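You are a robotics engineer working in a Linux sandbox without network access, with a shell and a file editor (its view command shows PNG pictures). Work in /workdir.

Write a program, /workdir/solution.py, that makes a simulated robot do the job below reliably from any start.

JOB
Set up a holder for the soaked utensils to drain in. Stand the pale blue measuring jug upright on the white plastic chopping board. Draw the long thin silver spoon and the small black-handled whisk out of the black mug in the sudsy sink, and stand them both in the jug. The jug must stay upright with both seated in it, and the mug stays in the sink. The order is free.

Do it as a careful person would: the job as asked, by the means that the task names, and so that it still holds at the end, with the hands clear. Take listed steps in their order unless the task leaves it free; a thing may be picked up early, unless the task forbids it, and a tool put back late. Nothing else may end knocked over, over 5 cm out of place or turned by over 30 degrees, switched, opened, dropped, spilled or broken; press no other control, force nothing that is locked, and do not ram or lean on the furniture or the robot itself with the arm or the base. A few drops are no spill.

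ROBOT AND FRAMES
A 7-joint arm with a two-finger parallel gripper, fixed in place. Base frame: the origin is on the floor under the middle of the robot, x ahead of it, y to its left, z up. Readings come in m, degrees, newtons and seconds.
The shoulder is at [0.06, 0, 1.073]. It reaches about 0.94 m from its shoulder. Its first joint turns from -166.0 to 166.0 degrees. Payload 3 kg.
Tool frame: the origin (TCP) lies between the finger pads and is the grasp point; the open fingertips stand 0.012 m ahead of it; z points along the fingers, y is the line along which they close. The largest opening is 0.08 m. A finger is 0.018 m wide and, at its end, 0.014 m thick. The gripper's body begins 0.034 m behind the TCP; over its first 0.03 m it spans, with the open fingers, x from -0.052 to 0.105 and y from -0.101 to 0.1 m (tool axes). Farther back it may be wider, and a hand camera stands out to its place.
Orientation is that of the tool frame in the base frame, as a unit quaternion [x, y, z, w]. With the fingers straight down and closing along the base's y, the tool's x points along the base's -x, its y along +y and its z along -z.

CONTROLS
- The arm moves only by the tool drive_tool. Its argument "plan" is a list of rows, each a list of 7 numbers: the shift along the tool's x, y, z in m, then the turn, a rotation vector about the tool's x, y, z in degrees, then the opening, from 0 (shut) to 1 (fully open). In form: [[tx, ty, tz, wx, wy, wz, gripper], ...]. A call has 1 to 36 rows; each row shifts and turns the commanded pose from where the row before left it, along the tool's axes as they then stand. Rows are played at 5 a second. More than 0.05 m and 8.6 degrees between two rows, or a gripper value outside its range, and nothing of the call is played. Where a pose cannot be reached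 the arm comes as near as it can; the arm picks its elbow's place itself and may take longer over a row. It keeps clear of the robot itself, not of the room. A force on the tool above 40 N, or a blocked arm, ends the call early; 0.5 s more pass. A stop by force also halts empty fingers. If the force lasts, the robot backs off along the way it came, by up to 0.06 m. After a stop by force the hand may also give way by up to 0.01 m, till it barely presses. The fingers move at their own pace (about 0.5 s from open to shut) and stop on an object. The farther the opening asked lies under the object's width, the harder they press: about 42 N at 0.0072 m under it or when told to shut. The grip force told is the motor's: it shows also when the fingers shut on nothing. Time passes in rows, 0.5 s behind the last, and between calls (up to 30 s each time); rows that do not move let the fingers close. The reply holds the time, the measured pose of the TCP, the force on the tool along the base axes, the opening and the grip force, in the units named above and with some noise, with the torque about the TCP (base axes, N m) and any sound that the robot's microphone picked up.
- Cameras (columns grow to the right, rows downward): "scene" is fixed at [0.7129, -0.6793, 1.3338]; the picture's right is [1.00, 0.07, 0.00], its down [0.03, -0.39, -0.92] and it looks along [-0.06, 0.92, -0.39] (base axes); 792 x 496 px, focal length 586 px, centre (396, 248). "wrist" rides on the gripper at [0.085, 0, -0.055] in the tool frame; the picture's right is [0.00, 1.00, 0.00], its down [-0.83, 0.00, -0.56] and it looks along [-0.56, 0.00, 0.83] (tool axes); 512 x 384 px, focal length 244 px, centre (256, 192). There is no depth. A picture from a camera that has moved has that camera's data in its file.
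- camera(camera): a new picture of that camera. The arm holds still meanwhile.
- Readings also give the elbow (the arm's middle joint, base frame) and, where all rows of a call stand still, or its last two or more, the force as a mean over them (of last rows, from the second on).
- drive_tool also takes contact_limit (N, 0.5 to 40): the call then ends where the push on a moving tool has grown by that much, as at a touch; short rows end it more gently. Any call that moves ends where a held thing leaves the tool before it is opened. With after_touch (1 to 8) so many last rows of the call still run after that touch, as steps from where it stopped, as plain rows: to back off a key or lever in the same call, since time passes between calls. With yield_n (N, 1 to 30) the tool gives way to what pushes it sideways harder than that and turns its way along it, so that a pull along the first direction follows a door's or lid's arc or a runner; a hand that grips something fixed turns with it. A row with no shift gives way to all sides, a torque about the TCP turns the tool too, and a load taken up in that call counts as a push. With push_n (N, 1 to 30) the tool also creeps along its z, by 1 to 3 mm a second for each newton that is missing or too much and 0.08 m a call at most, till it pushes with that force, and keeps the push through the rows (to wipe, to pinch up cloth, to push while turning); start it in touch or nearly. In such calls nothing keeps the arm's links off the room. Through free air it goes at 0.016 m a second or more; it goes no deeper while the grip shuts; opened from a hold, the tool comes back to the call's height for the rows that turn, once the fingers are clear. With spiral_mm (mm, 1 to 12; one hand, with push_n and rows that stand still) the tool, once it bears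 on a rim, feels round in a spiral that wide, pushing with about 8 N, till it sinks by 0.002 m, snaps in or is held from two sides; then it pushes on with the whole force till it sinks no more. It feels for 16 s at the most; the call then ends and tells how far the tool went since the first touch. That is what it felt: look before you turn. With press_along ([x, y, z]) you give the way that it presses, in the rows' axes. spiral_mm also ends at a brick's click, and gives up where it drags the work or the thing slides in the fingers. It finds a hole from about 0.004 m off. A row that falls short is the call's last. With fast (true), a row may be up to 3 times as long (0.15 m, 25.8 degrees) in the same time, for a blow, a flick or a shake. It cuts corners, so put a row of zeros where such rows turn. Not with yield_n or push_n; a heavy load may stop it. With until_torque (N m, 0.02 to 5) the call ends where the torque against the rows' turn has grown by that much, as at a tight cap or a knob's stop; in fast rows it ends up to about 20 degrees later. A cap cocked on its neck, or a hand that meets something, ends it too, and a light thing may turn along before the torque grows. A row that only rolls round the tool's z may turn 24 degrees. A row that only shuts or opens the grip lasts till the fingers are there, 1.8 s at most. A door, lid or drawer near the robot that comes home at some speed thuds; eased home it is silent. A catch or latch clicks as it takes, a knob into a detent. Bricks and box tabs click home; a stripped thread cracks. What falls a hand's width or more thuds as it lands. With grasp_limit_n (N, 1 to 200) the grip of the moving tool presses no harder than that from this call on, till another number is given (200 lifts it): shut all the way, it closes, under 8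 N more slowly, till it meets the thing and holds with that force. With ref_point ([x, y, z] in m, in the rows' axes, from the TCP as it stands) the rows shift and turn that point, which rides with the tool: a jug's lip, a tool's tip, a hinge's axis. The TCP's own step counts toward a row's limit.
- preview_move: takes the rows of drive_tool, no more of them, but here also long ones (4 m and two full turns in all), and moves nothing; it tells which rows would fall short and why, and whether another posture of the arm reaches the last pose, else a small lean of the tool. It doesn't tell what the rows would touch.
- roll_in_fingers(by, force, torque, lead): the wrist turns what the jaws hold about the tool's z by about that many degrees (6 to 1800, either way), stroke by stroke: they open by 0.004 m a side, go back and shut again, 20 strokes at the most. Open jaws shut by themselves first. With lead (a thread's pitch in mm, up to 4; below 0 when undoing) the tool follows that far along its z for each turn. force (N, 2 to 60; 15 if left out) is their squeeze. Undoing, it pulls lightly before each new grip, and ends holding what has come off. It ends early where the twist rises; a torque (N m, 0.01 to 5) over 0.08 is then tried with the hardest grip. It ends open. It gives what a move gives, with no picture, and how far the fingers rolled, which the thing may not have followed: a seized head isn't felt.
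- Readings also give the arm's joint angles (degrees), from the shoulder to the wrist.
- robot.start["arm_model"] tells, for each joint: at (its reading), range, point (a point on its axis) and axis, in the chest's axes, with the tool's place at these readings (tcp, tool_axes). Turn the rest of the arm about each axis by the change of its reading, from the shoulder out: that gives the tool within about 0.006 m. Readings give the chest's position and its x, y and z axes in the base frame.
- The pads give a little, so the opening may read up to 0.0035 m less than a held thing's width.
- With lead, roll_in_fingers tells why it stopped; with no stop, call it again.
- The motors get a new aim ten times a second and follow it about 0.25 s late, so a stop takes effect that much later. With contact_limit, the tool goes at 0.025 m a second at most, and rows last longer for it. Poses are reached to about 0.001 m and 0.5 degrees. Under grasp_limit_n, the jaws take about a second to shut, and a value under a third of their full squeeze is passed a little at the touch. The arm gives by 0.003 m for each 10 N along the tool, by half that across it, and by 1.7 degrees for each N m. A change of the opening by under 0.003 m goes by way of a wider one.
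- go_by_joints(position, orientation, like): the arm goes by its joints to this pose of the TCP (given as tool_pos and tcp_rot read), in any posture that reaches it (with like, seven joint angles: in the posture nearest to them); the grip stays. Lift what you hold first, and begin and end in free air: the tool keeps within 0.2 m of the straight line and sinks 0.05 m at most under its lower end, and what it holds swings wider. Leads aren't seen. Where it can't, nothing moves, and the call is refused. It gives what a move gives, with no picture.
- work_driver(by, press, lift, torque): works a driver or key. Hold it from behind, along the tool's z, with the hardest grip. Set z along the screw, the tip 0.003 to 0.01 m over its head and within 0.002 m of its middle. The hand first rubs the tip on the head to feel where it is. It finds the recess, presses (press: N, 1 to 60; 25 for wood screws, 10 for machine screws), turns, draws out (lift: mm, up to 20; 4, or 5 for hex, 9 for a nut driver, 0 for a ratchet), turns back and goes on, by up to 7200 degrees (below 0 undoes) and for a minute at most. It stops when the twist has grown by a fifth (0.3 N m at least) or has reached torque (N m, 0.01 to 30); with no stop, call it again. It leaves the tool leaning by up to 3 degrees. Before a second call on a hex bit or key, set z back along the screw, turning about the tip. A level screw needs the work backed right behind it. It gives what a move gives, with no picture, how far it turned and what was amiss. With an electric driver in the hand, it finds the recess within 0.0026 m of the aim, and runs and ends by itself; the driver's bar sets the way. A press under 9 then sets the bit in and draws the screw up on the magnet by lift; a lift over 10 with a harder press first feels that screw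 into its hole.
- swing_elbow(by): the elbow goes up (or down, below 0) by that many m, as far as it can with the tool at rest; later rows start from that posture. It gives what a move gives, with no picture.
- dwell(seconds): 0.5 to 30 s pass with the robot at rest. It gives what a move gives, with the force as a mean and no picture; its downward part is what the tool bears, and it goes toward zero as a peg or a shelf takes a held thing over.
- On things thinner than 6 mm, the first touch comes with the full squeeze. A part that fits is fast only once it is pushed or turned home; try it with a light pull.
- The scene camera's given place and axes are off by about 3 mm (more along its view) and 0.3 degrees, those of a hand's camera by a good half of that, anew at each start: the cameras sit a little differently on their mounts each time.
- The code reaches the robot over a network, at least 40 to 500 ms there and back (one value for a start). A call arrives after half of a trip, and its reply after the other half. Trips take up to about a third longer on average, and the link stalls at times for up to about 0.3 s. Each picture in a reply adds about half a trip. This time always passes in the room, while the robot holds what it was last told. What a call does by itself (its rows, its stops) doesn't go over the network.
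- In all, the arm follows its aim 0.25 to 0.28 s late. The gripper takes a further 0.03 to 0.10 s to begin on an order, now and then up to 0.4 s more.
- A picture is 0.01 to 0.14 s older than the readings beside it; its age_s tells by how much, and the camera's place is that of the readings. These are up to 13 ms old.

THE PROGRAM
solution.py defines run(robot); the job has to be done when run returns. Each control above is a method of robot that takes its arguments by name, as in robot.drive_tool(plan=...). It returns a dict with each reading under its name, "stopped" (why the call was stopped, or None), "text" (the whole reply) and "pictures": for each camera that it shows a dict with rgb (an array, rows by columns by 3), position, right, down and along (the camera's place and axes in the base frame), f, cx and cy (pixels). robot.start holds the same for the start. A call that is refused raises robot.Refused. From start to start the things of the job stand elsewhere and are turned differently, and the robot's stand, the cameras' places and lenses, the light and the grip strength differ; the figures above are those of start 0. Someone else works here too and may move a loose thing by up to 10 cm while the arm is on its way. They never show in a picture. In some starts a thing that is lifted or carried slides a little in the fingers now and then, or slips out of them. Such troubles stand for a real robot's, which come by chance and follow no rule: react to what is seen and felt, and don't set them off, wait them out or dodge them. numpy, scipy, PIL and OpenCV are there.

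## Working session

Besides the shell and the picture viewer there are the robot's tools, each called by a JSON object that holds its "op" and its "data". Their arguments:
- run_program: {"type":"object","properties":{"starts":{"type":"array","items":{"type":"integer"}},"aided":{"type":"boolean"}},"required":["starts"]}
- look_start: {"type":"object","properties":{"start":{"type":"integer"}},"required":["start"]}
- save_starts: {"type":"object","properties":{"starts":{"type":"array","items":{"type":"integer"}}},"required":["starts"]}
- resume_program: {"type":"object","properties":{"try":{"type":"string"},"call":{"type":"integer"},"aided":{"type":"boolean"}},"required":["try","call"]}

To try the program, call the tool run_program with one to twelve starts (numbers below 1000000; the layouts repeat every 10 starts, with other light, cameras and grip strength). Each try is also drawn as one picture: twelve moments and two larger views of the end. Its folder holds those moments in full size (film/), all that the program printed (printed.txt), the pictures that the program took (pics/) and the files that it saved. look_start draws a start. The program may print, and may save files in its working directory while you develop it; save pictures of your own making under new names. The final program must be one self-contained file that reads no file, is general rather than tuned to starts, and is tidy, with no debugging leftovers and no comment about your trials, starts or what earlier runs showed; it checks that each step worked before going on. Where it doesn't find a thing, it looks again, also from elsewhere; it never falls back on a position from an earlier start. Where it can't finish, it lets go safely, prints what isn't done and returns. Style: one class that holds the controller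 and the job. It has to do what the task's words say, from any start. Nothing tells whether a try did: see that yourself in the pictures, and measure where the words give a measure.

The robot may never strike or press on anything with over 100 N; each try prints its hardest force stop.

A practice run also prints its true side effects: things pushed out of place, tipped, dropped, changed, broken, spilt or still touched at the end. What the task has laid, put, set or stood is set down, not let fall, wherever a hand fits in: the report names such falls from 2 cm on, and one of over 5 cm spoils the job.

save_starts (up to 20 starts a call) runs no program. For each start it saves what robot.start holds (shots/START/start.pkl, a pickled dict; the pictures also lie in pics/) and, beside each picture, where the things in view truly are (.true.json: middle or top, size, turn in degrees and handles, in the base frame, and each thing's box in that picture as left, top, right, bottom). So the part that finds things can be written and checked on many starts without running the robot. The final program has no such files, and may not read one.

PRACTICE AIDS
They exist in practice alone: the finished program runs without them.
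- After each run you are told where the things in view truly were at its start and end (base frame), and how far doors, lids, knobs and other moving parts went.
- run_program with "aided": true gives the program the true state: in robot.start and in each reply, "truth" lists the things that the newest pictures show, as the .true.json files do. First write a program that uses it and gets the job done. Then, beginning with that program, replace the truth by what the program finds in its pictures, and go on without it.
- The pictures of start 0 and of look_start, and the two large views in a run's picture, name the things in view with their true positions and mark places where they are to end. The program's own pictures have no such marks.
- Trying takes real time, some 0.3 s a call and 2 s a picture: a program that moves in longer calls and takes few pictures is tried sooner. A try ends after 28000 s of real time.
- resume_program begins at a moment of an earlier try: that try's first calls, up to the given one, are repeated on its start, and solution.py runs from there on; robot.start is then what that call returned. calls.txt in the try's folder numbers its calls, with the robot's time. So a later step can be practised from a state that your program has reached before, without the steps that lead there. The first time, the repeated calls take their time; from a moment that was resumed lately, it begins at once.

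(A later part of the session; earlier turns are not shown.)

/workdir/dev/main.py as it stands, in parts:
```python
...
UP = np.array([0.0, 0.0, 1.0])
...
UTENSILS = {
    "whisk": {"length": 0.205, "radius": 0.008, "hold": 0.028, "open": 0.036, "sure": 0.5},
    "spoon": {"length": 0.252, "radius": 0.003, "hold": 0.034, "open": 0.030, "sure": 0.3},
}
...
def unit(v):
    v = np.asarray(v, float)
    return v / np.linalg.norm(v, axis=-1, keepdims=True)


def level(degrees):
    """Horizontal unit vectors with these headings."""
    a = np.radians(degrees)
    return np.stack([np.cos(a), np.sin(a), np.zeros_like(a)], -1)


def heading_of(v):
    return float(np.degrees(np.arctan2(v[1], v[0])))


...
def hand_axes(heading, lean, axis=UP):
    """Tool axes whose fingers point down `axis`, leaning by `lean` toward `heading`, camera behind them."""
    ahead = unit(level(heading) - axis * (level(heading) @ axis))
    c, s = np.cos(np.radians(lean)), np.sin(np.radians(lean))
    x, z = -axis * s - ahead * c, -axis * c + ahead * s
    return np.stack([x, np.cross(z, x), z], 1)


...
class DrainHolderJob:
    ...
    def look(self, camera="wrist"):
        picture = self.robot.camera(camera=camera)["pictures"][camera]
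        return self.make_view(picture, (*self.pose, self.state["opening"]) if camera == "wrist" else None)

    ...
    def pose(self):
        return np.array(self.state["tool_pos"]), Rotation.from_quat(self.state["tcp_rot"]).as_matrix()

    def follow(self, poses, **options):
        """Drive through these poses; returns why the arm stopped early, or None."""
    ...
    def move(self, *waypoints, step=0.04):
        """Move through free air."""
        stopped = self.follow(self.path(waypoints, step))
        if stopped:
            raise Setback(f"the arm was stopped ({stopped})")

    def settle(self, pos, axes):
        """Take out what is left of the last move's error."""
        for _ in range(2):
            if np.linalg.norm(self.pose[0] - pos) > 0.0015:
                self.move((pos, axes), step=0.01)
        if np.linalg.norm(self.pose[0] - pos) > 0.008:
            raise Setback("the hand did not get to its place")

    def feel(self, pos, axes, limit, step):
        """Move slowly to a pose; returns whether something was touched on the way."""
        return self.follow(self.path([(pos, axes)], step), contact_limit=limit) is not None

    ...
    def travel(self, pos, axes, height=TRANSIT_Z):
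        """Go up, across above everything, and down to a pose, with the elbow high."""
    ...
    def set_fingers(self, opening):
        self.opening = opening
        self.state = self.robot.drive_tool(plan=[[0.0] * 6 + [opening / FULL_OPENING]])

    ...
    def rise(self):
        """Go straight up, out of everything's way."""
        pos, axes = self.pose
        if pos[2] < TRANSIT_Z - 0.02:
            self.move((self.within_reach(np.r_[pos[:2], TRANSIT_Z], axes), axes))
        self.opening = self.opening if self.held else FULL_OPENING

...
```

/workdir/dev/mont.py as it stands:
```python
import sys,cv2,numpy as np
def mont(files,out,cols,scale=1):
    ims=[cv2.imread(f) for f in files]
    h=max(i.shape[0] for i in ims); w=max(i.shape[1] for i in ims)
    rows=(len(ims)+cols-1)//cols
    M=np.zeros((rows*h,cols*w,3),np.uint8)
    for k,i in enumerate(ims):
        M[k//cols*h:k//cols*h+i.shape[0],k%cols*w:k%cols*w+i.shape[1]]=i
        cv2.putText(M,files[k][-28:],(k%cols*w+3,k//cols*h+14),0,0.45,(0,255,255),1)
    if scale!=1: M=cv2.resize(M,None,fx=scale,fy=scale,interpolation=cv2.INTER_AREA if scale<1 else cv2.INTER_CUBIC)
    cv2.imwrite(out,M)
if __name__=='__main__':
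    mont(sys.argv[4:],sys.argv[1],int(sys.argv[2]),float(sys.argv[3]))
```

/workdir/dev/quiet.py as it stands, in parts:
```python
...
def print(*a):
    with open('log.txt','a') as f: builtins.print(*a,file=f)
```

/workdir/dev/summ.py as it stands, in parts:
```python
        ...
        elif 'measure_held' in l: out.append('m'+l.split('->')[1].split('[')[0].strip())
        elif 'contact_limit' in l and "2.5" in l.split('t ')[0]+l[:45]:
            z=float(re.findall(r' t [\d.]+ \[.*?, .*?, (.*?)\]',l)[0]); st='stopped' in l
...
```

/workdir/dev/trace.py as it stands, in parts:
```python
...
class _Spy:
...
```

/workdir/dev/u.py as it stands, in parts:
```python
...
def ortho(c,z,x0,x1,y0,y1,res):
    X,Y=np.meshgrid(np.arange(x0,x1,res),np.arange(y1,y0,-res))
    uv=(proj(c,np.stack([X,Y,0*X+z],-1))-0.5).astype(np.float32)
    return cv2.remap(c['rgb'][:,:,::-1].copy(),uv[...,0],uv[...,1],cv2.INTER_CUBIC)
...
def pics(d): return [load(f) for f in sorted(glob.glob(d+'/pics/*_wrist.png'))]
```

```bash
cd /workdir && cut -c1-250 runs/011_start41/log.txt | sed -e "s/'contact_limit'/cl/" | grep -v camera | cut -c1-210 | head -120
```

```text
1 drive_tool 1  t 0.8 [0.3464, 0.2981, 1.2495] F [-0.3, -0.9, -0.2] T [-0.04, -0.01, -0.01] o 0.0801 0.0 q [42, -26, 4, 119, 2, 87, 45]  
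2 drive_tool 3  t 2.0 [0.3455, 0.2978, 1.3314] F [-0.9, 0.0, 0.7] T [-0.03, -0.03, 0.0] o 0.0801 0.1 q [41, -22, 4, 103, 2, 99, 45]  
3 drive_tool 18  t 6.2 [0.4023, -0.2409, 1.3536] F [0.1, -0.2, -0.3] T [0.0, 0.01, -0.02] o 0.0801 0.1 q [16, -18, -39, 89, -10, 113, 11]  
4 swing_elbow 0 {'by': 0.3} t 7.6 [0.4027, -0.2403, 1.3534] F [-0.3, -0.4, 0.0] T [0.0, 0.01, 0.01] o 0.0801 0.0 q [-6, -15, -23, 90, -5, 112, 6]  
6 drive_tool 11  t 10.6 [0.4508, 0.1434, 1.3535] F [0.9, -0.4, 0.2] T [0.0, -0.01, 0.01] o 0.0801 0.0 q [16, -14, 4, 90, 0, 111, -1]  
8 drive_tool 10  t 13.4 [0.1667, 0.4035, 1.3569] F [0.0, 0.2, 0.8] T [0.01, 0.04, 0.0] o 0.0801 0.1 q [38, -16, 29, 89, 7, 113, -7]  
9 swing_elbow 0 {'by': 0.3} t 14.3 [0.1672, 0.4033, 1.3569] F [0.6, 0.5, -0.5] T [-0.01, -0.01, 0.0] o 0.0801 0.0 q [38, -16, 29, 89, 7, 113, -7]  
  find_jug -> {base=[0.414, 0.7325, 0.9] handle=120 score=0.8825} [0.6s]
  find_board -> {top=[0.412, 0.314, 0.911] heading=89 score=0.9384} [1.8s]
  find_mug -> {rim=[0.8095, -0.092, 0.849] radius=0.043 floor=0.036 depth=0.1 score=0.6454} [0.3s]
11 drive_tool 8  t 19.4 [0.4003, 0.3033, 1.2622] F [-0.5, 0.4, 0.5] T [-0.04, -0.04, -0.01] o 0.0801 0.0 q [24, -12, 16, 101, 3, 100, -3]  
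  find_board -> {top=[0.412, 0.314, 0.911] heading=89 score=0.9178} [0.5s]
13 drive_tool 11  t 23.0 [0.4241, 0.6376, 1.2236] F [0.2, 0.8, -0.7] T [0.03, 0.03, 0.01] o 0.0801 0.1 q [41, 32, 28, 57, -7, 82, -32]  
14 swing_elbow 0 {'by': 0.3} t 23.9 [0.4239, 0.6376, 1.2233] F [-1.1, -0.4, -1.1] T [-0.01, 0.02, -0.01] o 0.0801 0.0 q [41, 32, 28, 57, -7, 82, -32]  
16 drive_tool 6  t 25.9 [0.3738, 0.6478, 1.227] F [-0.4, 0.3, -0.6] T [0.01, 0.04, 0.01] o 0.0801 0.0 q [47, 24, 23, 68, -10, 75, 5]  
18 drive_tool 6  t 27.9 [0.334, 0.6827, 1.2274] F [0.6, 0.3, -0.4] T [-0.01, 0.03, 0.01] o 0.0801 0.1 q [60, 32, 17, 55, -18, 84, 42]  
  find_jug -> {base=[0.416, 0.7345, 0.9] handle=120 score=0.6559} [0.3s]
  find_jug -> {base=[0.417, 0.7355, 0.9] handle=120 score=0.6882} [0.1s]
  inspect -> None [1.1s]
  plan_jug_grasp -> ([0.3681, 0.702, 1.029] z[0.06, 0.04, -1.0]y[-0.83, -0.56, -0.07]) [0.0s]
20 drive_tool 13  t 31.7 [0.3681, 0.702, 1.0989] F [0.0, -0.3, 0.3] T [-0.01, 0.02, 0.02] o 0.04 0.0 q [53, 46, 28, 50, -23, 85, -50]  
21 swing_elbow 0 {'by': 0.3} t 32.9 [0.3684, 0.7018, 1.0993] F [-0.4, 0.5, 0.5] T [-0.02, 0.02, 0.04] o 0.04 0.0 q [61, 44, 11, 50, -10, 83, -54]  
  find_jug -> {base=[0.415, 0.732, 0.9] handle=124 score=0.4589} [0.1s]
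  jug_shift -> 0.002693 [0.1s]
23 drive_tool 4  t 34.6 [0.3675, 0.7011, 1.0687] F [0.3, 0.0, 0.4] T [0.0, -0.02, -0.01] o 0.04 0.1 q [60, 42, 11, 57, -10, 77, -54]  
  find_jug -> {base=[0.4165, 0.7325, 0.9] handle=120 score=0.4094} [0.1s]
  jug_shift -> 0.002062 [0.1s]
25 drive_tool 8 {cl: 4.0} t 37.1 [0.3688, 0.7023, 1.03] F [-1.0, 0.1, -0.4] T [0.05, -0.01, 0.01] o 0.04 0.0 q [60, 44, 11, 61, -10, 73, -54]  
26 drive_tool 1  t 38.1 [0.3689, 0.7024, 1.0306] F [-0.6, 0.3, -0.1] T [0.04, -0.06, -0.03] o 0.0043 34.9 q [60, 44, 11, 61, -10, 73, -54]  
  grip jug -> True [0.0s]
27 drive_tool 4  t 39.5 [0.3677, 0.7025, 1.0607] F [0.3, 0.1, -1.4] T [-0.05, 0.07, -0.01] o 0.0043 35.2 q [60, 44, 11, 57, -10, 78, -54]  
28 drive_tool 25  t 45.1 [0.3579, 0.3025, 1.0614] F [0.1, -0.6, -1.7] T [-0.02, 0.09, 0.01] o 0.0043 35.2 q [46, -22, 0, 144, -3, 55, -54]  
29 drive_tool 21 {cl: 3.0} t 48.0 [0.3583, 0.303, 1.0421] F [0.4, -0.4, -2.0] T [-0.03, 0.1, -0.01] o 0.0043 34.7 q [46, -21, 0, 146, -3, 52, -54] stopped in row 11: the force on the tool changed by as much as 
30 drive_tool 1  t 49.0 [0.3583, 0.303, 1.0421] F [0.4, -0.7, 0.1] T [0.01, -0.02, 0.03] o 0.0305 0.0 q [46, -21, 0, 146, -3, 52, -54]  
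31 drive_tool 4  t 50.4 [0.358, 0.3027, 1.0923] F [-0.7, 0.6, 0.5] T [-0.01, -0.01, 0.0] o 0.0305 0.1 q [46, -24, 0, 141, -2, 60, -54]  
  move_jug -> None [0.4s]
  advance -> False [4.4s]
32 drive_tool 4  t 51.9 [0.3586, 0.3017, 1.2514] F [0.3, -0.1, -0.3] T [0.0, -0.06, 0.01] o 0.0305 0.0 q [45, -26, 1, 119, -2, 83, -56]  
33 drive_tool 9  t 54.4 [0.3996, 0.3048, 1.2599] F [-0.3, -0.6, -0.4] T [0.03, 0.05, -0.05] o 0.0799 0.0 q [35, -11, 6, 101, 1, 100, -1]  
  find_board -> {top=[0.416, 0.316, 0.911] heading=88 score=0.8339} [0.3s]
35 drive_tool 8  t 57.2 [0.3859, 0.2231, 1.2384] F [-0.7, -0.1, 0.0] T [-0.02, 0.02, 0.0] o 0.0799 0.0 q [40, -36, -7, 132, 5, 74, -41]  
37 drive_tool 7  t 59.4 [0.342, 0.2516, 1.2384] F [-0.4, 0.5, 0.2] T [-0.01, 0.02, 0.04] o 0.0799 0.1 q [32, -42, 7, 136, 6, 72, -5]  
39 drive_tool 7  t 61.5 [0.3192, 0.2983, 1.2381] F [0.7, 0.8, -1.0] T [0.01, 0.02, 0.01] o 0.0799 0.0 q [23, -40, 22, 131, 7, 74, 31]  
  find_jug -> {base=[0.412, 0.3145, 0.911] handle=100 score=0.5266} [0.3s]
  find_jug -> {base=[0.4125, 0.315, 0.911] handle=100 score=0.5076} [0.1s]
  inspect -> None [0.9s]
41 drive_tool 22  t 67.1 [0.7019, -0.0795, 1.137] F [0.1, 1.5, 1.1] T [0.01, 0.01, -0.01] o 0.0799 0.1 q [-4, 11, -4, 97, 1, 64, -1]  
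  find_mug -> {rim=[0.8064, -0.0935, 0.8563] radius=0.043 floor=0.036 depth=0.1 score=0.8362} [0.0s]
43 drive_tool 7  t 69.3 [0.7656, -0.1202, 1.0453] F [-0.5, 0.3, -0.2] T [-0.01, -0.01, -0.01] o 0.0799 0.1 q [-18, 22, 6, 98, 27, 43, -65]  
45 drive_tool 7  t 71.5 [0.7583, -0.0895, 1.0444] F [-0.3, -0.3, -0.2] T [0.03, 0.0, 0.0] o 0.0799 0.1 q [2, 18, -10, 110, 7, 25, -5]  
47 drive_tool 7  t 73.7 [0.7743, -0.0554, 1.0455] F [-0.1, -0.8, -0.7] T [-0.02, 0.01, 0.04] o 0.0799 0.1 q [24, 25, -29, 99, -14, 41, 57]  
48 swing_elbow 0 {'by': 0.3} t 74.6 [0.7742, -0.0552, 1.0464] F [0.3, 0.7, 0.3] T [-0.02, 0.05, 0.01] o 0.0799 0.1 q [24, 25, -29, 99, -14, 41, 57]  
  find_mug -> {rim=[0.8108, -0.0937, 0.8483] radius=0.043 floor=0.036 depth=0.1 score=0.8508} [0.2s]
  find_standing whisk -> {foot=[0.8078, -0.0756, 0.7487] axis=[0.0322, -0.4683, 0.883] tip=[0.8144, -0.1716, 0.9297] score=0.8708} [0.4s]
  find_standing spoon -> {foot=[0.818, -0.1077, 0.7473] axis=[0.302, 0.1114, 0.9468] tip=[0.8942, -0.0796, 0.9859] score=0.4698} [0.5s]
  plan_draw whisk -> ([0.8135, -0.1585, 0.905] z[-0.0, -0.12, -0.99]y[1.0, 0.05, -0.01] 35 0.01788) [0.7s]
50 drive_tool 11  t 79.4 [0.813, -0.1521, 0.9545] F [0.1, -1.2, 0.7] T [-0.03, -0.02, -0.02] o 0.0365 0.1 q [5, 50, -24, 64, 12, 68, 71]  
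51 drive_tool 10 {cl: 3.5} t 82.0 [0.8146, -0.1576, 0.904] F [-0.2, -0.6, 1.3] T [0.0, -0.02, -0.03] o 0.0365 0.1 q [4, 54, -23, 65, 13, 63, 71]  
52 drive_tool 1  t 83.0 [0.8146, -0.1579, 0.9042] F [-0.2, -0.3, 0.5] T [0.0, -0.01, -0.03] o 0.0153 35.5 q [4, 54, -23, 65, 13, 63, 71]  
  grip whisk -> True [0.0s]
53 drive_tool 24 {cl: 8.0} t 88.4 [0.8133, -0.1582, 1.02] F [0.7, 0.8, 0.3] T [-0.04, -0.02, 0.0] o 0.0152 35.1 q [4, 48, -24, 57, 11, 76, 71]  
54 drive_tool 4  t 89.8 [0.7929, -0.1545, 1.115] F [0.2, -1.1, -0.6] T [0.03, -0.03, 0.04] o 0.0152 35.5 q [3, 43, -25, 52, 10, 86, 71]  
  draw whisk -> None [2.2s]
  plan_seat -> ([0.4596, 0.3118, 1.0884] z[0.25, 0.4, -0.88]y[-0.66, 0.74, 0.14] [0.424, 0.3138, 0.915] 0.015 -45 0 0.012 0) [0.6s]
56 drive_tool 25  t 96.2 [0.4619, 0.3121, 1.274] F [-0.3, -0.1, -0.8] T [0.01, -0.01, 0.03] o 0.0152 34.6 q [36, -24, -1, 123, 13, 56, -10]  
  find_jug -> {base=[0.3905, 0.3225, 0.911] handle=96 score=0.6728} [0.1s]
  jug_shift -> 0.02294 [0.1s]
  measure_held -> (33 0.8576 13) [0.1s]
58 drive_tool 1  t 97.7 [0.459, 0.3113, 1.2732] F [0.5, 0.4, -1.1] T [0.01, 0.07, 0.04] o 0.0152 34.8 q [35, -24, 0, 123, 12, 56, -9]  
59 drive_tool 31 {cl: 2.5} t 104.5 [0.4598, 0.3124, 1.1201] F [-0.4, -0.5, -0.8] T [-0.01, 0.01, -0.02] o 0.0152 35.1 q [39, -20, -2, 142, 16, 34, -15]  
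60 drive_tool 22 {cl: 2.5} t 109.2 [0.4596, 0.3117, 1.0827] F [-0.3, 0.6, 0.4] T [0.03, -0.02, 0.02] o 0.0152 35.3 q [40, -18, -3, 145, 19, 28, -18] stopped in row 21: the force on the tool changed by as much a
61 drive_tool 1  t 110.2 [0.4596, 0.3117, 1.0826] F [0.0, -0.4, 0.3] T [0.0, 0.03, 0.01] o 0.036 0.0 q [40, -18, -3, 145, 19, 28, -18]  
62 drive_tool 5  t 111.8 [0.4567, 0.2995, 1.141] F [0.0, -0.2, -1.0] T [-0.03, -0.03, 0.02] o 0.036 0.1 q [38, -23, -2, 141, 16, 37, -15]  
  seat -> None [1.0s]
  advance -> False [4.2s]
63 drive_tool 3  t 113.0 [0.4581, 0.2983, 1.2523] F [1.2, 0.8, 0.0] T [-0.04, -0.01, 0.01] o 0.036 0.1 q [36, -26, -2, 127, 13, 54, -11]  
64 drive_tool 6  t 115.0 [0.4033, 0.306, 1.2605] F [0.2, -0.1, 0.2] T [-0.01, 0.01, 0.0] o 0.0794 0.0 q [36, -10, 5, 100, 1, 100, 0]  
  find_board -> {top=[0.416, 0.316, 0.911] heading=88 score=0.8378} [0.5s]
66 drive_tool 8  t 117.9 [0.3864, 0.2225, 1.238] F [-0.3, 0.2, 0.2] T [0.02, 0.0, -0.04] o 0.0794 0.1 q [39, -36, -7, 131, 6, 74, -42]  
68 drive_tool 7  t 120.0 [0.3408, 0.2526, 1.2372] F [0.6, 0.0, -0.6] T [0.03, -0.01, -0.01] o 0.0794 0.0 q [32, -42, 7, 136, 6, 72, -5]  
70 drive_tool 7  t 122.2 [0.3195, 0.2975, 1.2374] F [-0.1, -0.5, -0.4] T [0.02, 0.01, 0.03] o 0.0794 0.1 q [23, -40, 22, 132, 7, 74, 30]  
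  find_jug -> {base=[0.412, 0.3145, 0.911] handle=100 score=0.4936} [0.3s]
  find_jug -> {base=[0.4135, 0.315, 0.911] handle=100 score=0.4872} [0.1s]
  find_standing whisk -> {foot=[0.4303, 0.318, 0.9135] axis=[0.2047, -0.0502, 0.9775] tip=[0.4722, 0.3077, 1.1139] score=0.9822} [0.4s]
  inspect -> None [1.5s]
72 drive_tool 22  t 128.2 [0.7048, -0.0791, 1.1359] F [-0.3, -0.4, -0.2] T [0.01, 0.0, 0.03] o 0.0794 0.0 q [-4, 11, -3, 96, 1, 64, -1]  
  find_mug -> {rim=[0.8119, -0.0934, 0.8433] radius=0.043 floor=0.036 depth=0.1 score=0.9523} [0.1s]
74 drive_tool 7  t 130.4 [0.7717, -0.1215, 1.0441] F [-0.5, 0.7, -0.3] T [0.01, 0.0, -0.02] o 0.0794 0.1 q [-18, 23, 6, 97, 26, 44, -64]  
76 drive_tool 7  t 132.6 [0.7625, -0.0869, 1.0446] F [-0.4, -0.3, -0.2] T [0.02, 0.0, 0.03] o 0.0794 0.2 q [3, 18, -10, 109, 6, 26, -4]  
78 drive_tool 7  t 134.8 [0.7797, -0.0553, 1.0448] F [-0.1, 0.3, 0.4] T [0.0, 0.0, 0.01] o 0.0794 0.1 q [24, 26, -29, 98, -13, 41, 57]  
79 swing_elbow 0 {'by': 0.3} t 135.7 [0.7795, -0.0554, 1.044] F [0.2, 0.0, -0.1] T [0.03, 0.03, 0.01] o 0.0794 0.0 q [24, 26, -29, 98, -13, 41, 57]  
  find_mug -> {rim=[0.8109, -0.0949, 0.8473] radius=0.043 floor=0.036 depth=0.1 score=0.8805} [0.1s]
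  find_standing spoon -> {foot=[0.8129, -0.1084, 0.7487] axis=[0.3239, 0.1145, 0.9391] tip=[0.8945, -0.0795, 0.9853] score=0.4809} [0.5s]
  plan_draw spoon -> ([0.8835, -0.0834, 0.9534] z[0.27, -0.18, -0.95]y[0.1, 0.98, -0.15] 35 0.02) [0.4s]
81 drive_tool 10  t 139.6 [0.8676, -0.0743, 1.0013] F [-0.5, 0.0, 0.6] T [-0.01, 0.0, -0.01] o 0.03 0.1 q [4, 45, -11, 67, -1, 52, 2]  
82 drive_tool 1  t 140.4 [0.8707, -0.0745, 1.0005] F [-1.2, -0.3, 0.7] T [0.0, -0.03, -0.02] o 0.03 0.1 q [4, 46, -11, 66, -1, 52, 2]  
83 drive_tool 10 {cl: 3.5} t 142.9 [0.8847, -0.0834, 0.9535] F [0.8, 0.0, -0.5] T [0.0, 0.01, 0.03] o 0.03 0.0 q [2, 53, -11, 61, -1, 50, 2]  
84 drive_tool 1  t 143.9 [0.8847, -0.0828, 0.9529] F [-0.2, 0.0, 1.1] T [0.05, 0.01, 0.01] o 0.009 35.1 q [2, 53, -11, 61, -1, 50, 2]  
  grip spoon -> True [0.0s]
85 drive_tool 24 {cl: 8.0} t 149.3 [0.8815, -0.0839, 1.068] F [0.3, 0.4, -0.8] T [0.03, -0.04, 0.03] o 0.009 35.3 q [2, 48, -11, 52, -1, 64, 0]  
86 drive_tool 4  t 150.7 [0.854, -0.0809, 1.1638] F [-0.2, -0.2, -1.3] T [-0.01, -0.03, 0.0] o 0.009 34.9 q [2, 41, -11, 51, -1, 72, -1]  
  draw spoon -> None [1.4s]
  plan_seat -> ([0.3736, 0.3575, 1.1304] z[0.51, 0.29, -0.81]y[-0.66, 0.74, -0.15] [0.396, 0.3324, 0.915] 0.05824 90 0 0.024 0) [1.0s]
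88 drive_tool 29  t 158.3 [0.3757, 0.3595, 1.3135] F [-0.8, -0.4, -0.9] T [0.03, 0.04, 0.01] o 0.009 35.0 q [31, -34, 16, 127, -2, 51, 4]  
  find_jug -> {base=[0.3915, 0.322, 0.911] handle=96 score=0.6621} [0.1s]
  jug_shift -> 0.02183 [0.1s]
  measure_held -> (37.75 0.7539 5.5) [0.1s]
90 drive_tool 1  t 159.5 [0.3736, 0.3575, 1.3156] F [1.1, -0.1, -1.1] T [-0.02, 0.02, -0.02] o 0.009 34.9 q [31, -34, 16, 127, -2, 52, 4]  
91 drive_tool 32 {cl: 2.5} t 166.6 [0.375, 0.3564, 1.1619] F [-0.3, 0.1, -1.2] T [0.03, 0.0, -0.01] o 0.009 35.3 q [30, -33, 20, 148, -3, 29, 8]  
92 drive_tool 22 {cl: 2.5} t 171.0 [0.3744, 0.3584, 1.1277] F [0.0, 0.2, 0.3] T [0.03, -0.04, -0.02] o 0.009 35.0 q [29, -30, 22, 151, -4, 24, 10] stopped in row 19: the force on the tool changed by as much as 
93 drive_tool 1  t 172.0 [0.3744, 0.3583, 1.1277] F [0.1, 0.3, 0.0] T [0.0, 0.0, -0.02] o 0.0297 0.0 q [29, -30, 22, 151, -4, 23, 10]  
94 drive_tool 5  t 173.6 [0.3527, 0.3522, 1.1855] F [0.3, -0.4, 1.0] T [0.04, 0.03, -0.02] o 0.0297 0.1 q [32, -37, 19, 148, -2, 34, 8]  
  seat -> None [1.4s]
  advance -> False [4.3s]
95 drive_tool 2  t 174.6 [0.3553, 0.3524, 1.2503] F [0.4, 0.4, 0.1] T [0.02, -0.01, 0.01] o 0.0297 0.0 q [32, -38, 18, 139, -1, 44, 6]  
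96 drive_tool 8  t 176.8 [0.4027, 0.305, 1.2606] F [-0.1, -0.6, 0.4] T [-0.01, -0.05, 0.02] o 0.0799 0.1 q [29, -11, 11, 101, 2, 100, -2]  
  find_board -> {top=[0.416, 0.314, 0.911] heading=87 score=0.8165} [0.5s]
98 drive_tool 8  t 179.7 [0.3857, 0.225, 1.2379] F [-0.5, 0.4, -0.4] T [0.01, 0.0, 0.02] o 0.0799 0.0 q [32, -36, -2, 131, 8, 74, -44]  
100 drive_tool 7  t 181.8 [0.3418, 0.2514, 1.2395] F [0.2, 0.1, -0.1] T [0.01, 0.05, -0.01] o 0.0799 0.0 q [25, -42, 12, 135, 10, 73, -9]  
102 drive_tool 7  t 184.0 [0.3183, 0.299, 1.2379] F [0.6, 0.2, -0.2] T [0.0, 0.0, -0.03] o 0.0799 0.1 q [16, -42, 26, 131, 11, 75, 27]  
```

```bash
cd /workdir && grep -H "short by" runs/0{08,09,10,11}*/log.txt | grep -v start49 | sed -e 's/F \[.*q \[/q [/' | cut -c1-330 | head -30; grep -h "drive_tool" runs/0{08,09,11}*/log.txt | python3 -c "
import sys,re,numpy as np
Q=np.array([eval(re.search(r' q (\[.*?\])',l).group(1)) for l in sys.stdin]); print(Q.min(0),Q.max(0)); print(np.percentile(Q,[1,99],axis=0))"
```

```text
[ -89  -79  -78   47 -118   -8  -84] [134  66  79 154  42 137 119]
[[-67.   -51.   -39.73  50.   -60.     2.   -70.  ]
 [ 87.    57.    55.73 151.    31.73 113.   100.  ]]
```

```bash
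cd /workdir && tail -4 runs/010_start21/calls.txt | cut -c1-200; ls runs/010_start21/pics | tail -8; cd dev; python3 - <<'E'
from u import *
P=pics('/workdir/runs/010_start21')[-4:]
ims=[cv2.resize(ortho(c,0.905,0.55,1.1,-0.1,0.35,0.001),None,fx=1.2,fy=1.2) for c in P]
cv2.imwrite('/tmp/m.png',np.vstack([np.hstack(ims[:2]),np.hstack(ims[2:])]))
E
```

```text
75 140.1 s drive_tool
76 140.3 s camera
77 143.0 s drive_tool
78 143.2 s camera
091_wrist.json
091_wrist.png
093_wrist.json
093_wrist.png
096_wrist.json
096_wrist.png
098_wrist.json
098_wrist.png
```

View /tmp/m.png

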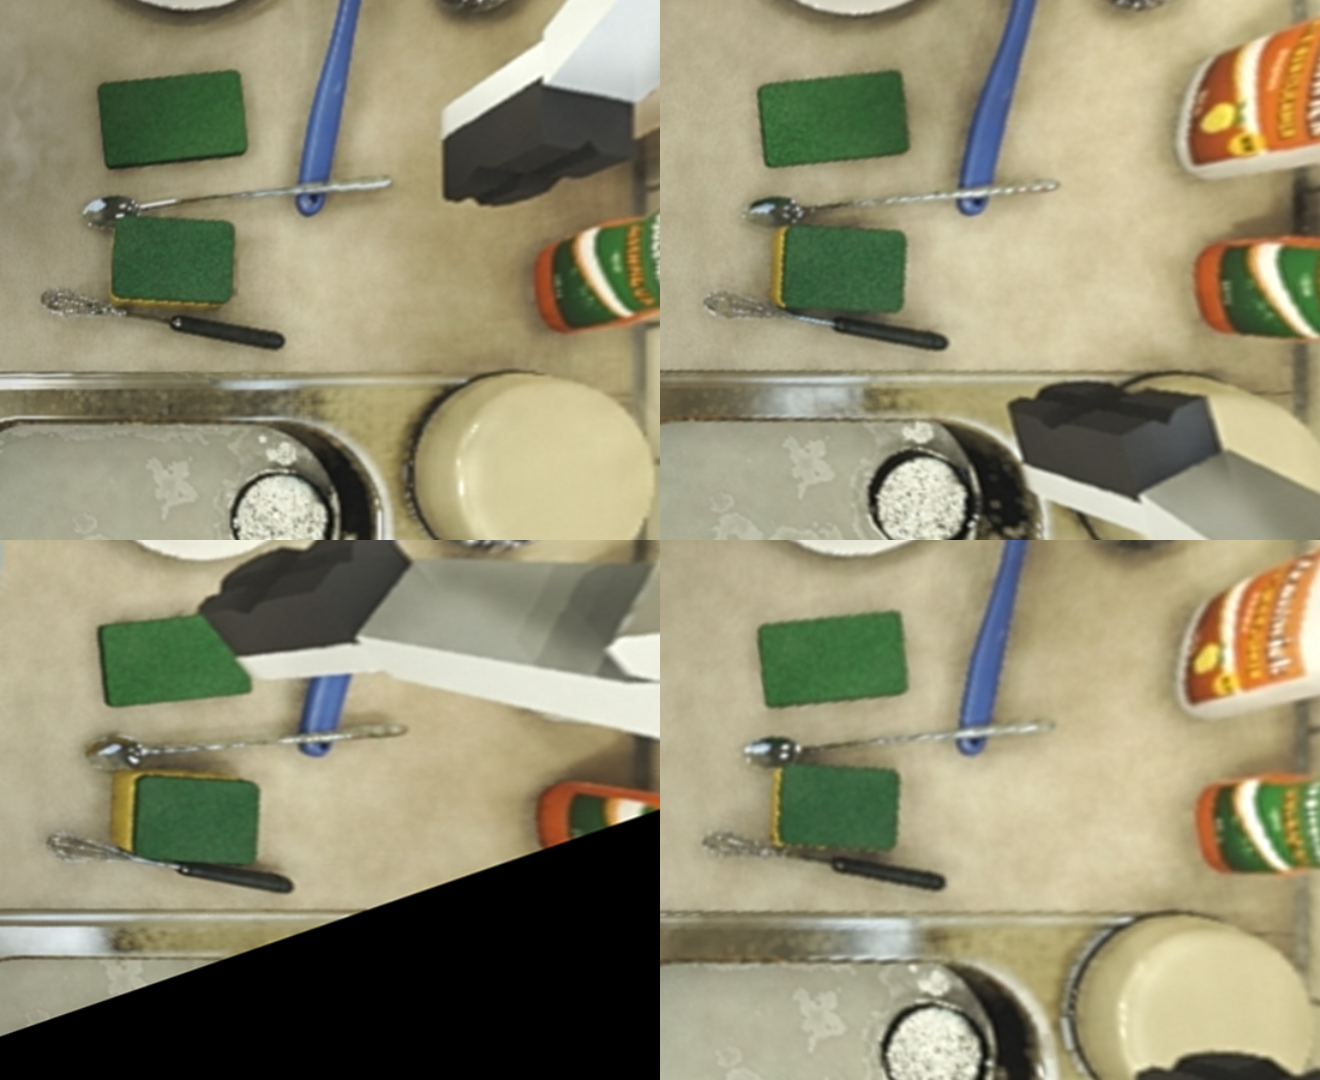

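```bash
cd /workdir/dev && cat > piv.py <<'E'

def run(robot):
    job = DrainHolderJob(_Spy(robot))
    for name, foot, tip, lean, lim in (("whisk", (0.583, 0.1025, 0.908), (0.7875, 0.065, 0.908), 0, 1), ("spoon", (0.621, 0.174, 0.905), (0.876, 0.198, 0.918), 8, 1)):
        foot, tip = np.array(foot), np.array(tip)
        axis = unit(tip - foot); d = UTENSILS[name]["length"] - UTENSILS[name]["hold"]
        pos = foot + axis * d; pos[2] = max(pos[2], 0.9145)
        h = heading_of(axis)
        axes = hand_axes(h, lean)
        job.opening = 0.03
        job.travel(pos + UP * 0.08, axes)
        job.settle(pos + UP * 0.08, axes)
        job.look()
        job.feel(pos, axes, 3.0, 0.005)
        job.state = job.robot.drive_tool(plan=[[0.0] * 7], grasp_limit_n=lim); job.opening = 0.0
        job.look("scene")
        pos = job.pose[0]
        for part in (range(5, 41, 5), range(45, 86, 5)):
            job.follow([(foot + level(h) * d * np.cos(np.radians(e)) + UP * (d * np.sin(np.radians(e)) + 0.004), hand_axes(h, lean + (30 - lean) * max(e - 40, 0) / 45)) for e in part])
            job.look("scene")
        job.state = job.robot.drive_tool(plan=[[0.0] * 7], grasp_limit_n=200)
        job.move((job.pose[0] + UP * 0.1, job.pose[1]))
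        job.look("scene")
        job.move((np.array([0.6, -0.1, 1.1]), job.pose[1]))
        job.set_fingers(0.03)
        job.rise()
E
cat main.py trace.py piv.py > ../solution.py
```

```text
(no output)
```

{"op": "resume_program", "data": {"try": "010_start21", "call": 78}}

```text
start 21: the program ran to its end; ended at 196 s after 32 calls; force stops 0; side effects: whisk was dropped, not set down; long spoon was dropped, not set down; picture: runs/012_start21/film.png
truly, at the start (base frame, m): measuring jug middle [0.411, 0.747, 0.972], turned 121.0 degrees; plastic board middle [0.416, 0.314, 0.905], turned 88.0 degrees; long spoon middle [0.857, -0.096, 0.87], turned -158.0 degrees; small whisk middle [0.813, -0.129, 0.845], turned 84.0 degrees; sponge middle [0.68, 0.135, 0.916]; scouring pad middle [0.695, 0.255, 0.905]
truly, at the end (base frame, m): measuring jug middle [0.416, 0.324, 0.983], turned 95.0 degrees; plastic board middle [0.416, 0.314, 0.905], turned 88.0 degrees; long spoon middle [0.718, 0.195, 0.914], turned -159.0 degrees; small whisk middle [0.681, 0.083, 0.91], turned 180.0 degrees; sponge middle [0.688, 0.13, 0.916]
truly, parts that move: top kitchen drawer slides from 0 (shut) to 475 (open) mm: 0 at the start, 0 to 0 on the way, 0 at the end; hot tap turns from 0 (shut) to 80 (open) degrees: 0 at the start, 0 to 0 on the way, 0 at the end; tap spout turns from -50 (shut) to 50 (open) degrees: 50 at the start, 50 to 50 on the way, 50 at the end; cold tap turns from 0 (shut) to 80 (open) degrees: 0 at the start, 0 to 0 on the way, 0 at the end; spray bottle trigger turns from 0 (shut) to 20 (open) degrees: -0 at the start, -0 to -0 on the way, -0 at the end
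```

```bash
cd /workdir && cut -c1-260 runs/012_start21/log.txt; ls runs/012_start21/pics/*.png; python3 dev/mont.py /tmp/m.png 3 0.65 $(ls runs/012_start21/pics/*.png | tail -10)
```

```text
1 drive_tool 10  t 148.3 [0.7575, 0.0744, 0.9932] F [-0.5, -0.1, -0.3] T [0.0, -0.01, 0.01] o 0.0307 0.1 q [4, 31, 2, 86, -1, 63, 17]  
2 drive_tool 1  t 149.2 [0.7569, 0.0705, 0.994] F [-0.2, 0.2, -0.3] T [-0.01, 0.0, 0.0] o 0.0307 0.1 q [4, 31, 2, 86, -1, 63, 17]  
3 camera wrist
4 drive_tool 16 {'contact_limit': 3.0} t 153.3 [0.7584, 0.0678, 0.9284] F [-0.2, 0.4, 0.6] T [0.05, 0.02, 0.01] o 0.0307 0.1 q [4, 35, 2, 89, -1, 56, 17] stopped in row 15: the force on the tool changed by as much as was asked; the commanded pose now lies on t
5 drive_tool 1 {'grasp_limit_n': 1} t 155.8 [0.7584, 0.0678, 0.9284] F [-0.3, 0.0, -0.2] T [-0.01, 0.0, 0.02] o 0.0001 33.4 q [4, 35, 2, 89, -1, 55, 17]  
6 camera scene
7 drive_tool 8  t 158.5 [0.7152, 0.0782, 1.0248] F [0.2, 0.6, 0.2] T [0.0, 0.04, 0.01] o 0.0001 34.1 q [5, 22, 2, 96, -1, 63, 18]  
8 camera scene
9 drive_tool 9  t 161.6 [0.5985, 0.1012, 1.0886] F [-0.3, 0.2, -0.1] T [-0.02, 0.01, -0.02] o 0.0001 33.9 q [7, -11, 4, 138, -23, 27, 40]  
10 camera scene
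11 drive_tool 1 {'grasp_limit_n': 200} t 162.9 [0.5986, 0.1013, 1.0886] F [0.1, 0.0, 0.5] T [0.01, 0.02, 0.0] o 0.0001 33.9 q [7, -11, 4, 138, -23, 27, 40]  
12 drive_tool 3  t 164.2 [0.5982, 0.1017, 1.1884] F [-0.2, -0.4, -0.4] T [0.0, -0.03, 0.0] o 0.0001 34.1 q [9, -17, 4, 129, -16, 41, 32]  
13 camera scene
14 drive_tool 6  t 167.3 [0.6021, -0.099, 1.1017] F [0.3, 0.6, 0.4] T [0.0, -0.01, 0.01] o 0.0001 34.4 q [4, -13, -15, 139, -8, 24, 5]  
15 drive_tool 1  t 168.4 [0.6021, -0.099, 1.1016] F [0.4, 0.6, 0.6] T [0.02, 0.02, 0.01] o 0.03 0.2 q [4, -13, -15, 139, -8, 24, 5]  
16 drive_tool 4  t 170.7 [0.6021, -0.1008, 1.2513] F [-0.3, -0.1, -0.4] T [0.01, -0.01, 0.03] o 0.03 0.0 q [4, -19, -13, 122, -7, 46, 4]  
17 drive_tool 16  t 174.7 [0.8379, 0.1955, 0.994] F [-0.2, 0.2, 0.6] T [0.03, -0.02, -0.01] o 0.03 0.0 q [15, 50, -2, 57, 0, 66, 9]  
18 drive_tool 1  t 175.7 [0.8371, 0.1945, 0.9957] F [-0.5, 0.3, -0.4] T [0.0, 0.0, 0.03] o 0.03 0.0 q [15, 49, -2, 57, 0, 66, 9]  
19 camera wrist
20 drive_tool 16 {'contact_limit': 3.0} t 179.9 [0.8369, 0.1928, 0.9265] F [0.7, -0.1, 0.7] T [-0.03, 0.01, 0.01] o 0.03 0.1 q [17, 53, -4, 61, 3, 58, 8] stopped in row 16: the force on the tool changed by as much as was asked; the commanded pose now lies on t
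21 drive_tool 1 {'grasp_limit_n': 1} t 182.5 [0.837, 0.1929, 0.9268] F [0.0, -0.4, 0.0] T [-0.01, -0.04, 0.03] o 0.0001 8.6 q [17, 53, -4, 61, 3, 58, 8]  
22 camera scene
23 drive_tool 8  t 185.3 [0.7869, 0.1896, 1.0498] F [-0.5, -0.2, 0.5] T [0.01, -0.01, -0.02] o 0.0001 8.3 q [19, 34, -5, 74, 1, 64, 9]  
24 camera scene
25 drive_tool 9  t 188.2 [0.6401, 0.1751, 1.1254] F [-1.5, -0.1, 0.0] T [-0.03, -0.02, 0.01] o 0.0001 8.4 q [23, -4, -6, 126, -13, 30, 22]  
26 camera scene
27 drive_tool 1 {'grasp_limit_n': 200} t 189.5 [0.6405, 0.175, 1.1253] F [0.6, 0.2, -0.7] T [0.02, -0.01, 0.06] o 0.0001 8.5 q [23, -4, -6, 126, -12, 30, 21]  
28 drive_tool 3  t 190.8 [0.6412, 0.1774, 1.2267] F [-0.1, 0.7, -1.0] T [-0.03, -0.02, -0.02] o 0.0001 8.4 q [23, -8, -5, 114, -10, 45, 18]  
29 camera scene
30 drive_tool 9  t 193.7 [0.5989, -0.1009, 1.0994] F [0.2, -0.2, -0.2] T [0.02, 0.0, 0.0] o 0.0001 8.4 q [18, -14, -29, 138, 4, 25, -21]  
31 drive_tool 1  t 194.8 [0.599, -0.1006, 1.0995] F [-0.4, 0.6, -0.6] T [0.0, 0.01, 0.02] o 0.0298 0.1 q [18, -14, -29, 138, 4, 26, -21]  
32 drive_tool 4  t 196.3 [0.5973, -0.1014, 1.2518] F [0.2, 0.2, 0.8] T [-0.02, -0.04, 0.0] o 0.0298 0.0 q [15, -20, -24, 122, -1, 48, -15]  
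runs/012_start21/pics/100_wrist.png
runs/012_start21/pics/103_wrist.png
runs/012_start21/pics/107_scene.png
runs/012_start21/pics/109_scene.png
runs/012_start21/pics/111_scene.png
runs/012_start21/pics/114_scene.png
runs/012_start21/pics/121_wrist.png
runs/012_start21/pics/124_scene.png
runs/012_start21/pics/126_scene.png
runs/012_start21/pics/128_scene.png
runs/012_start21/pics/131_scene.png
```

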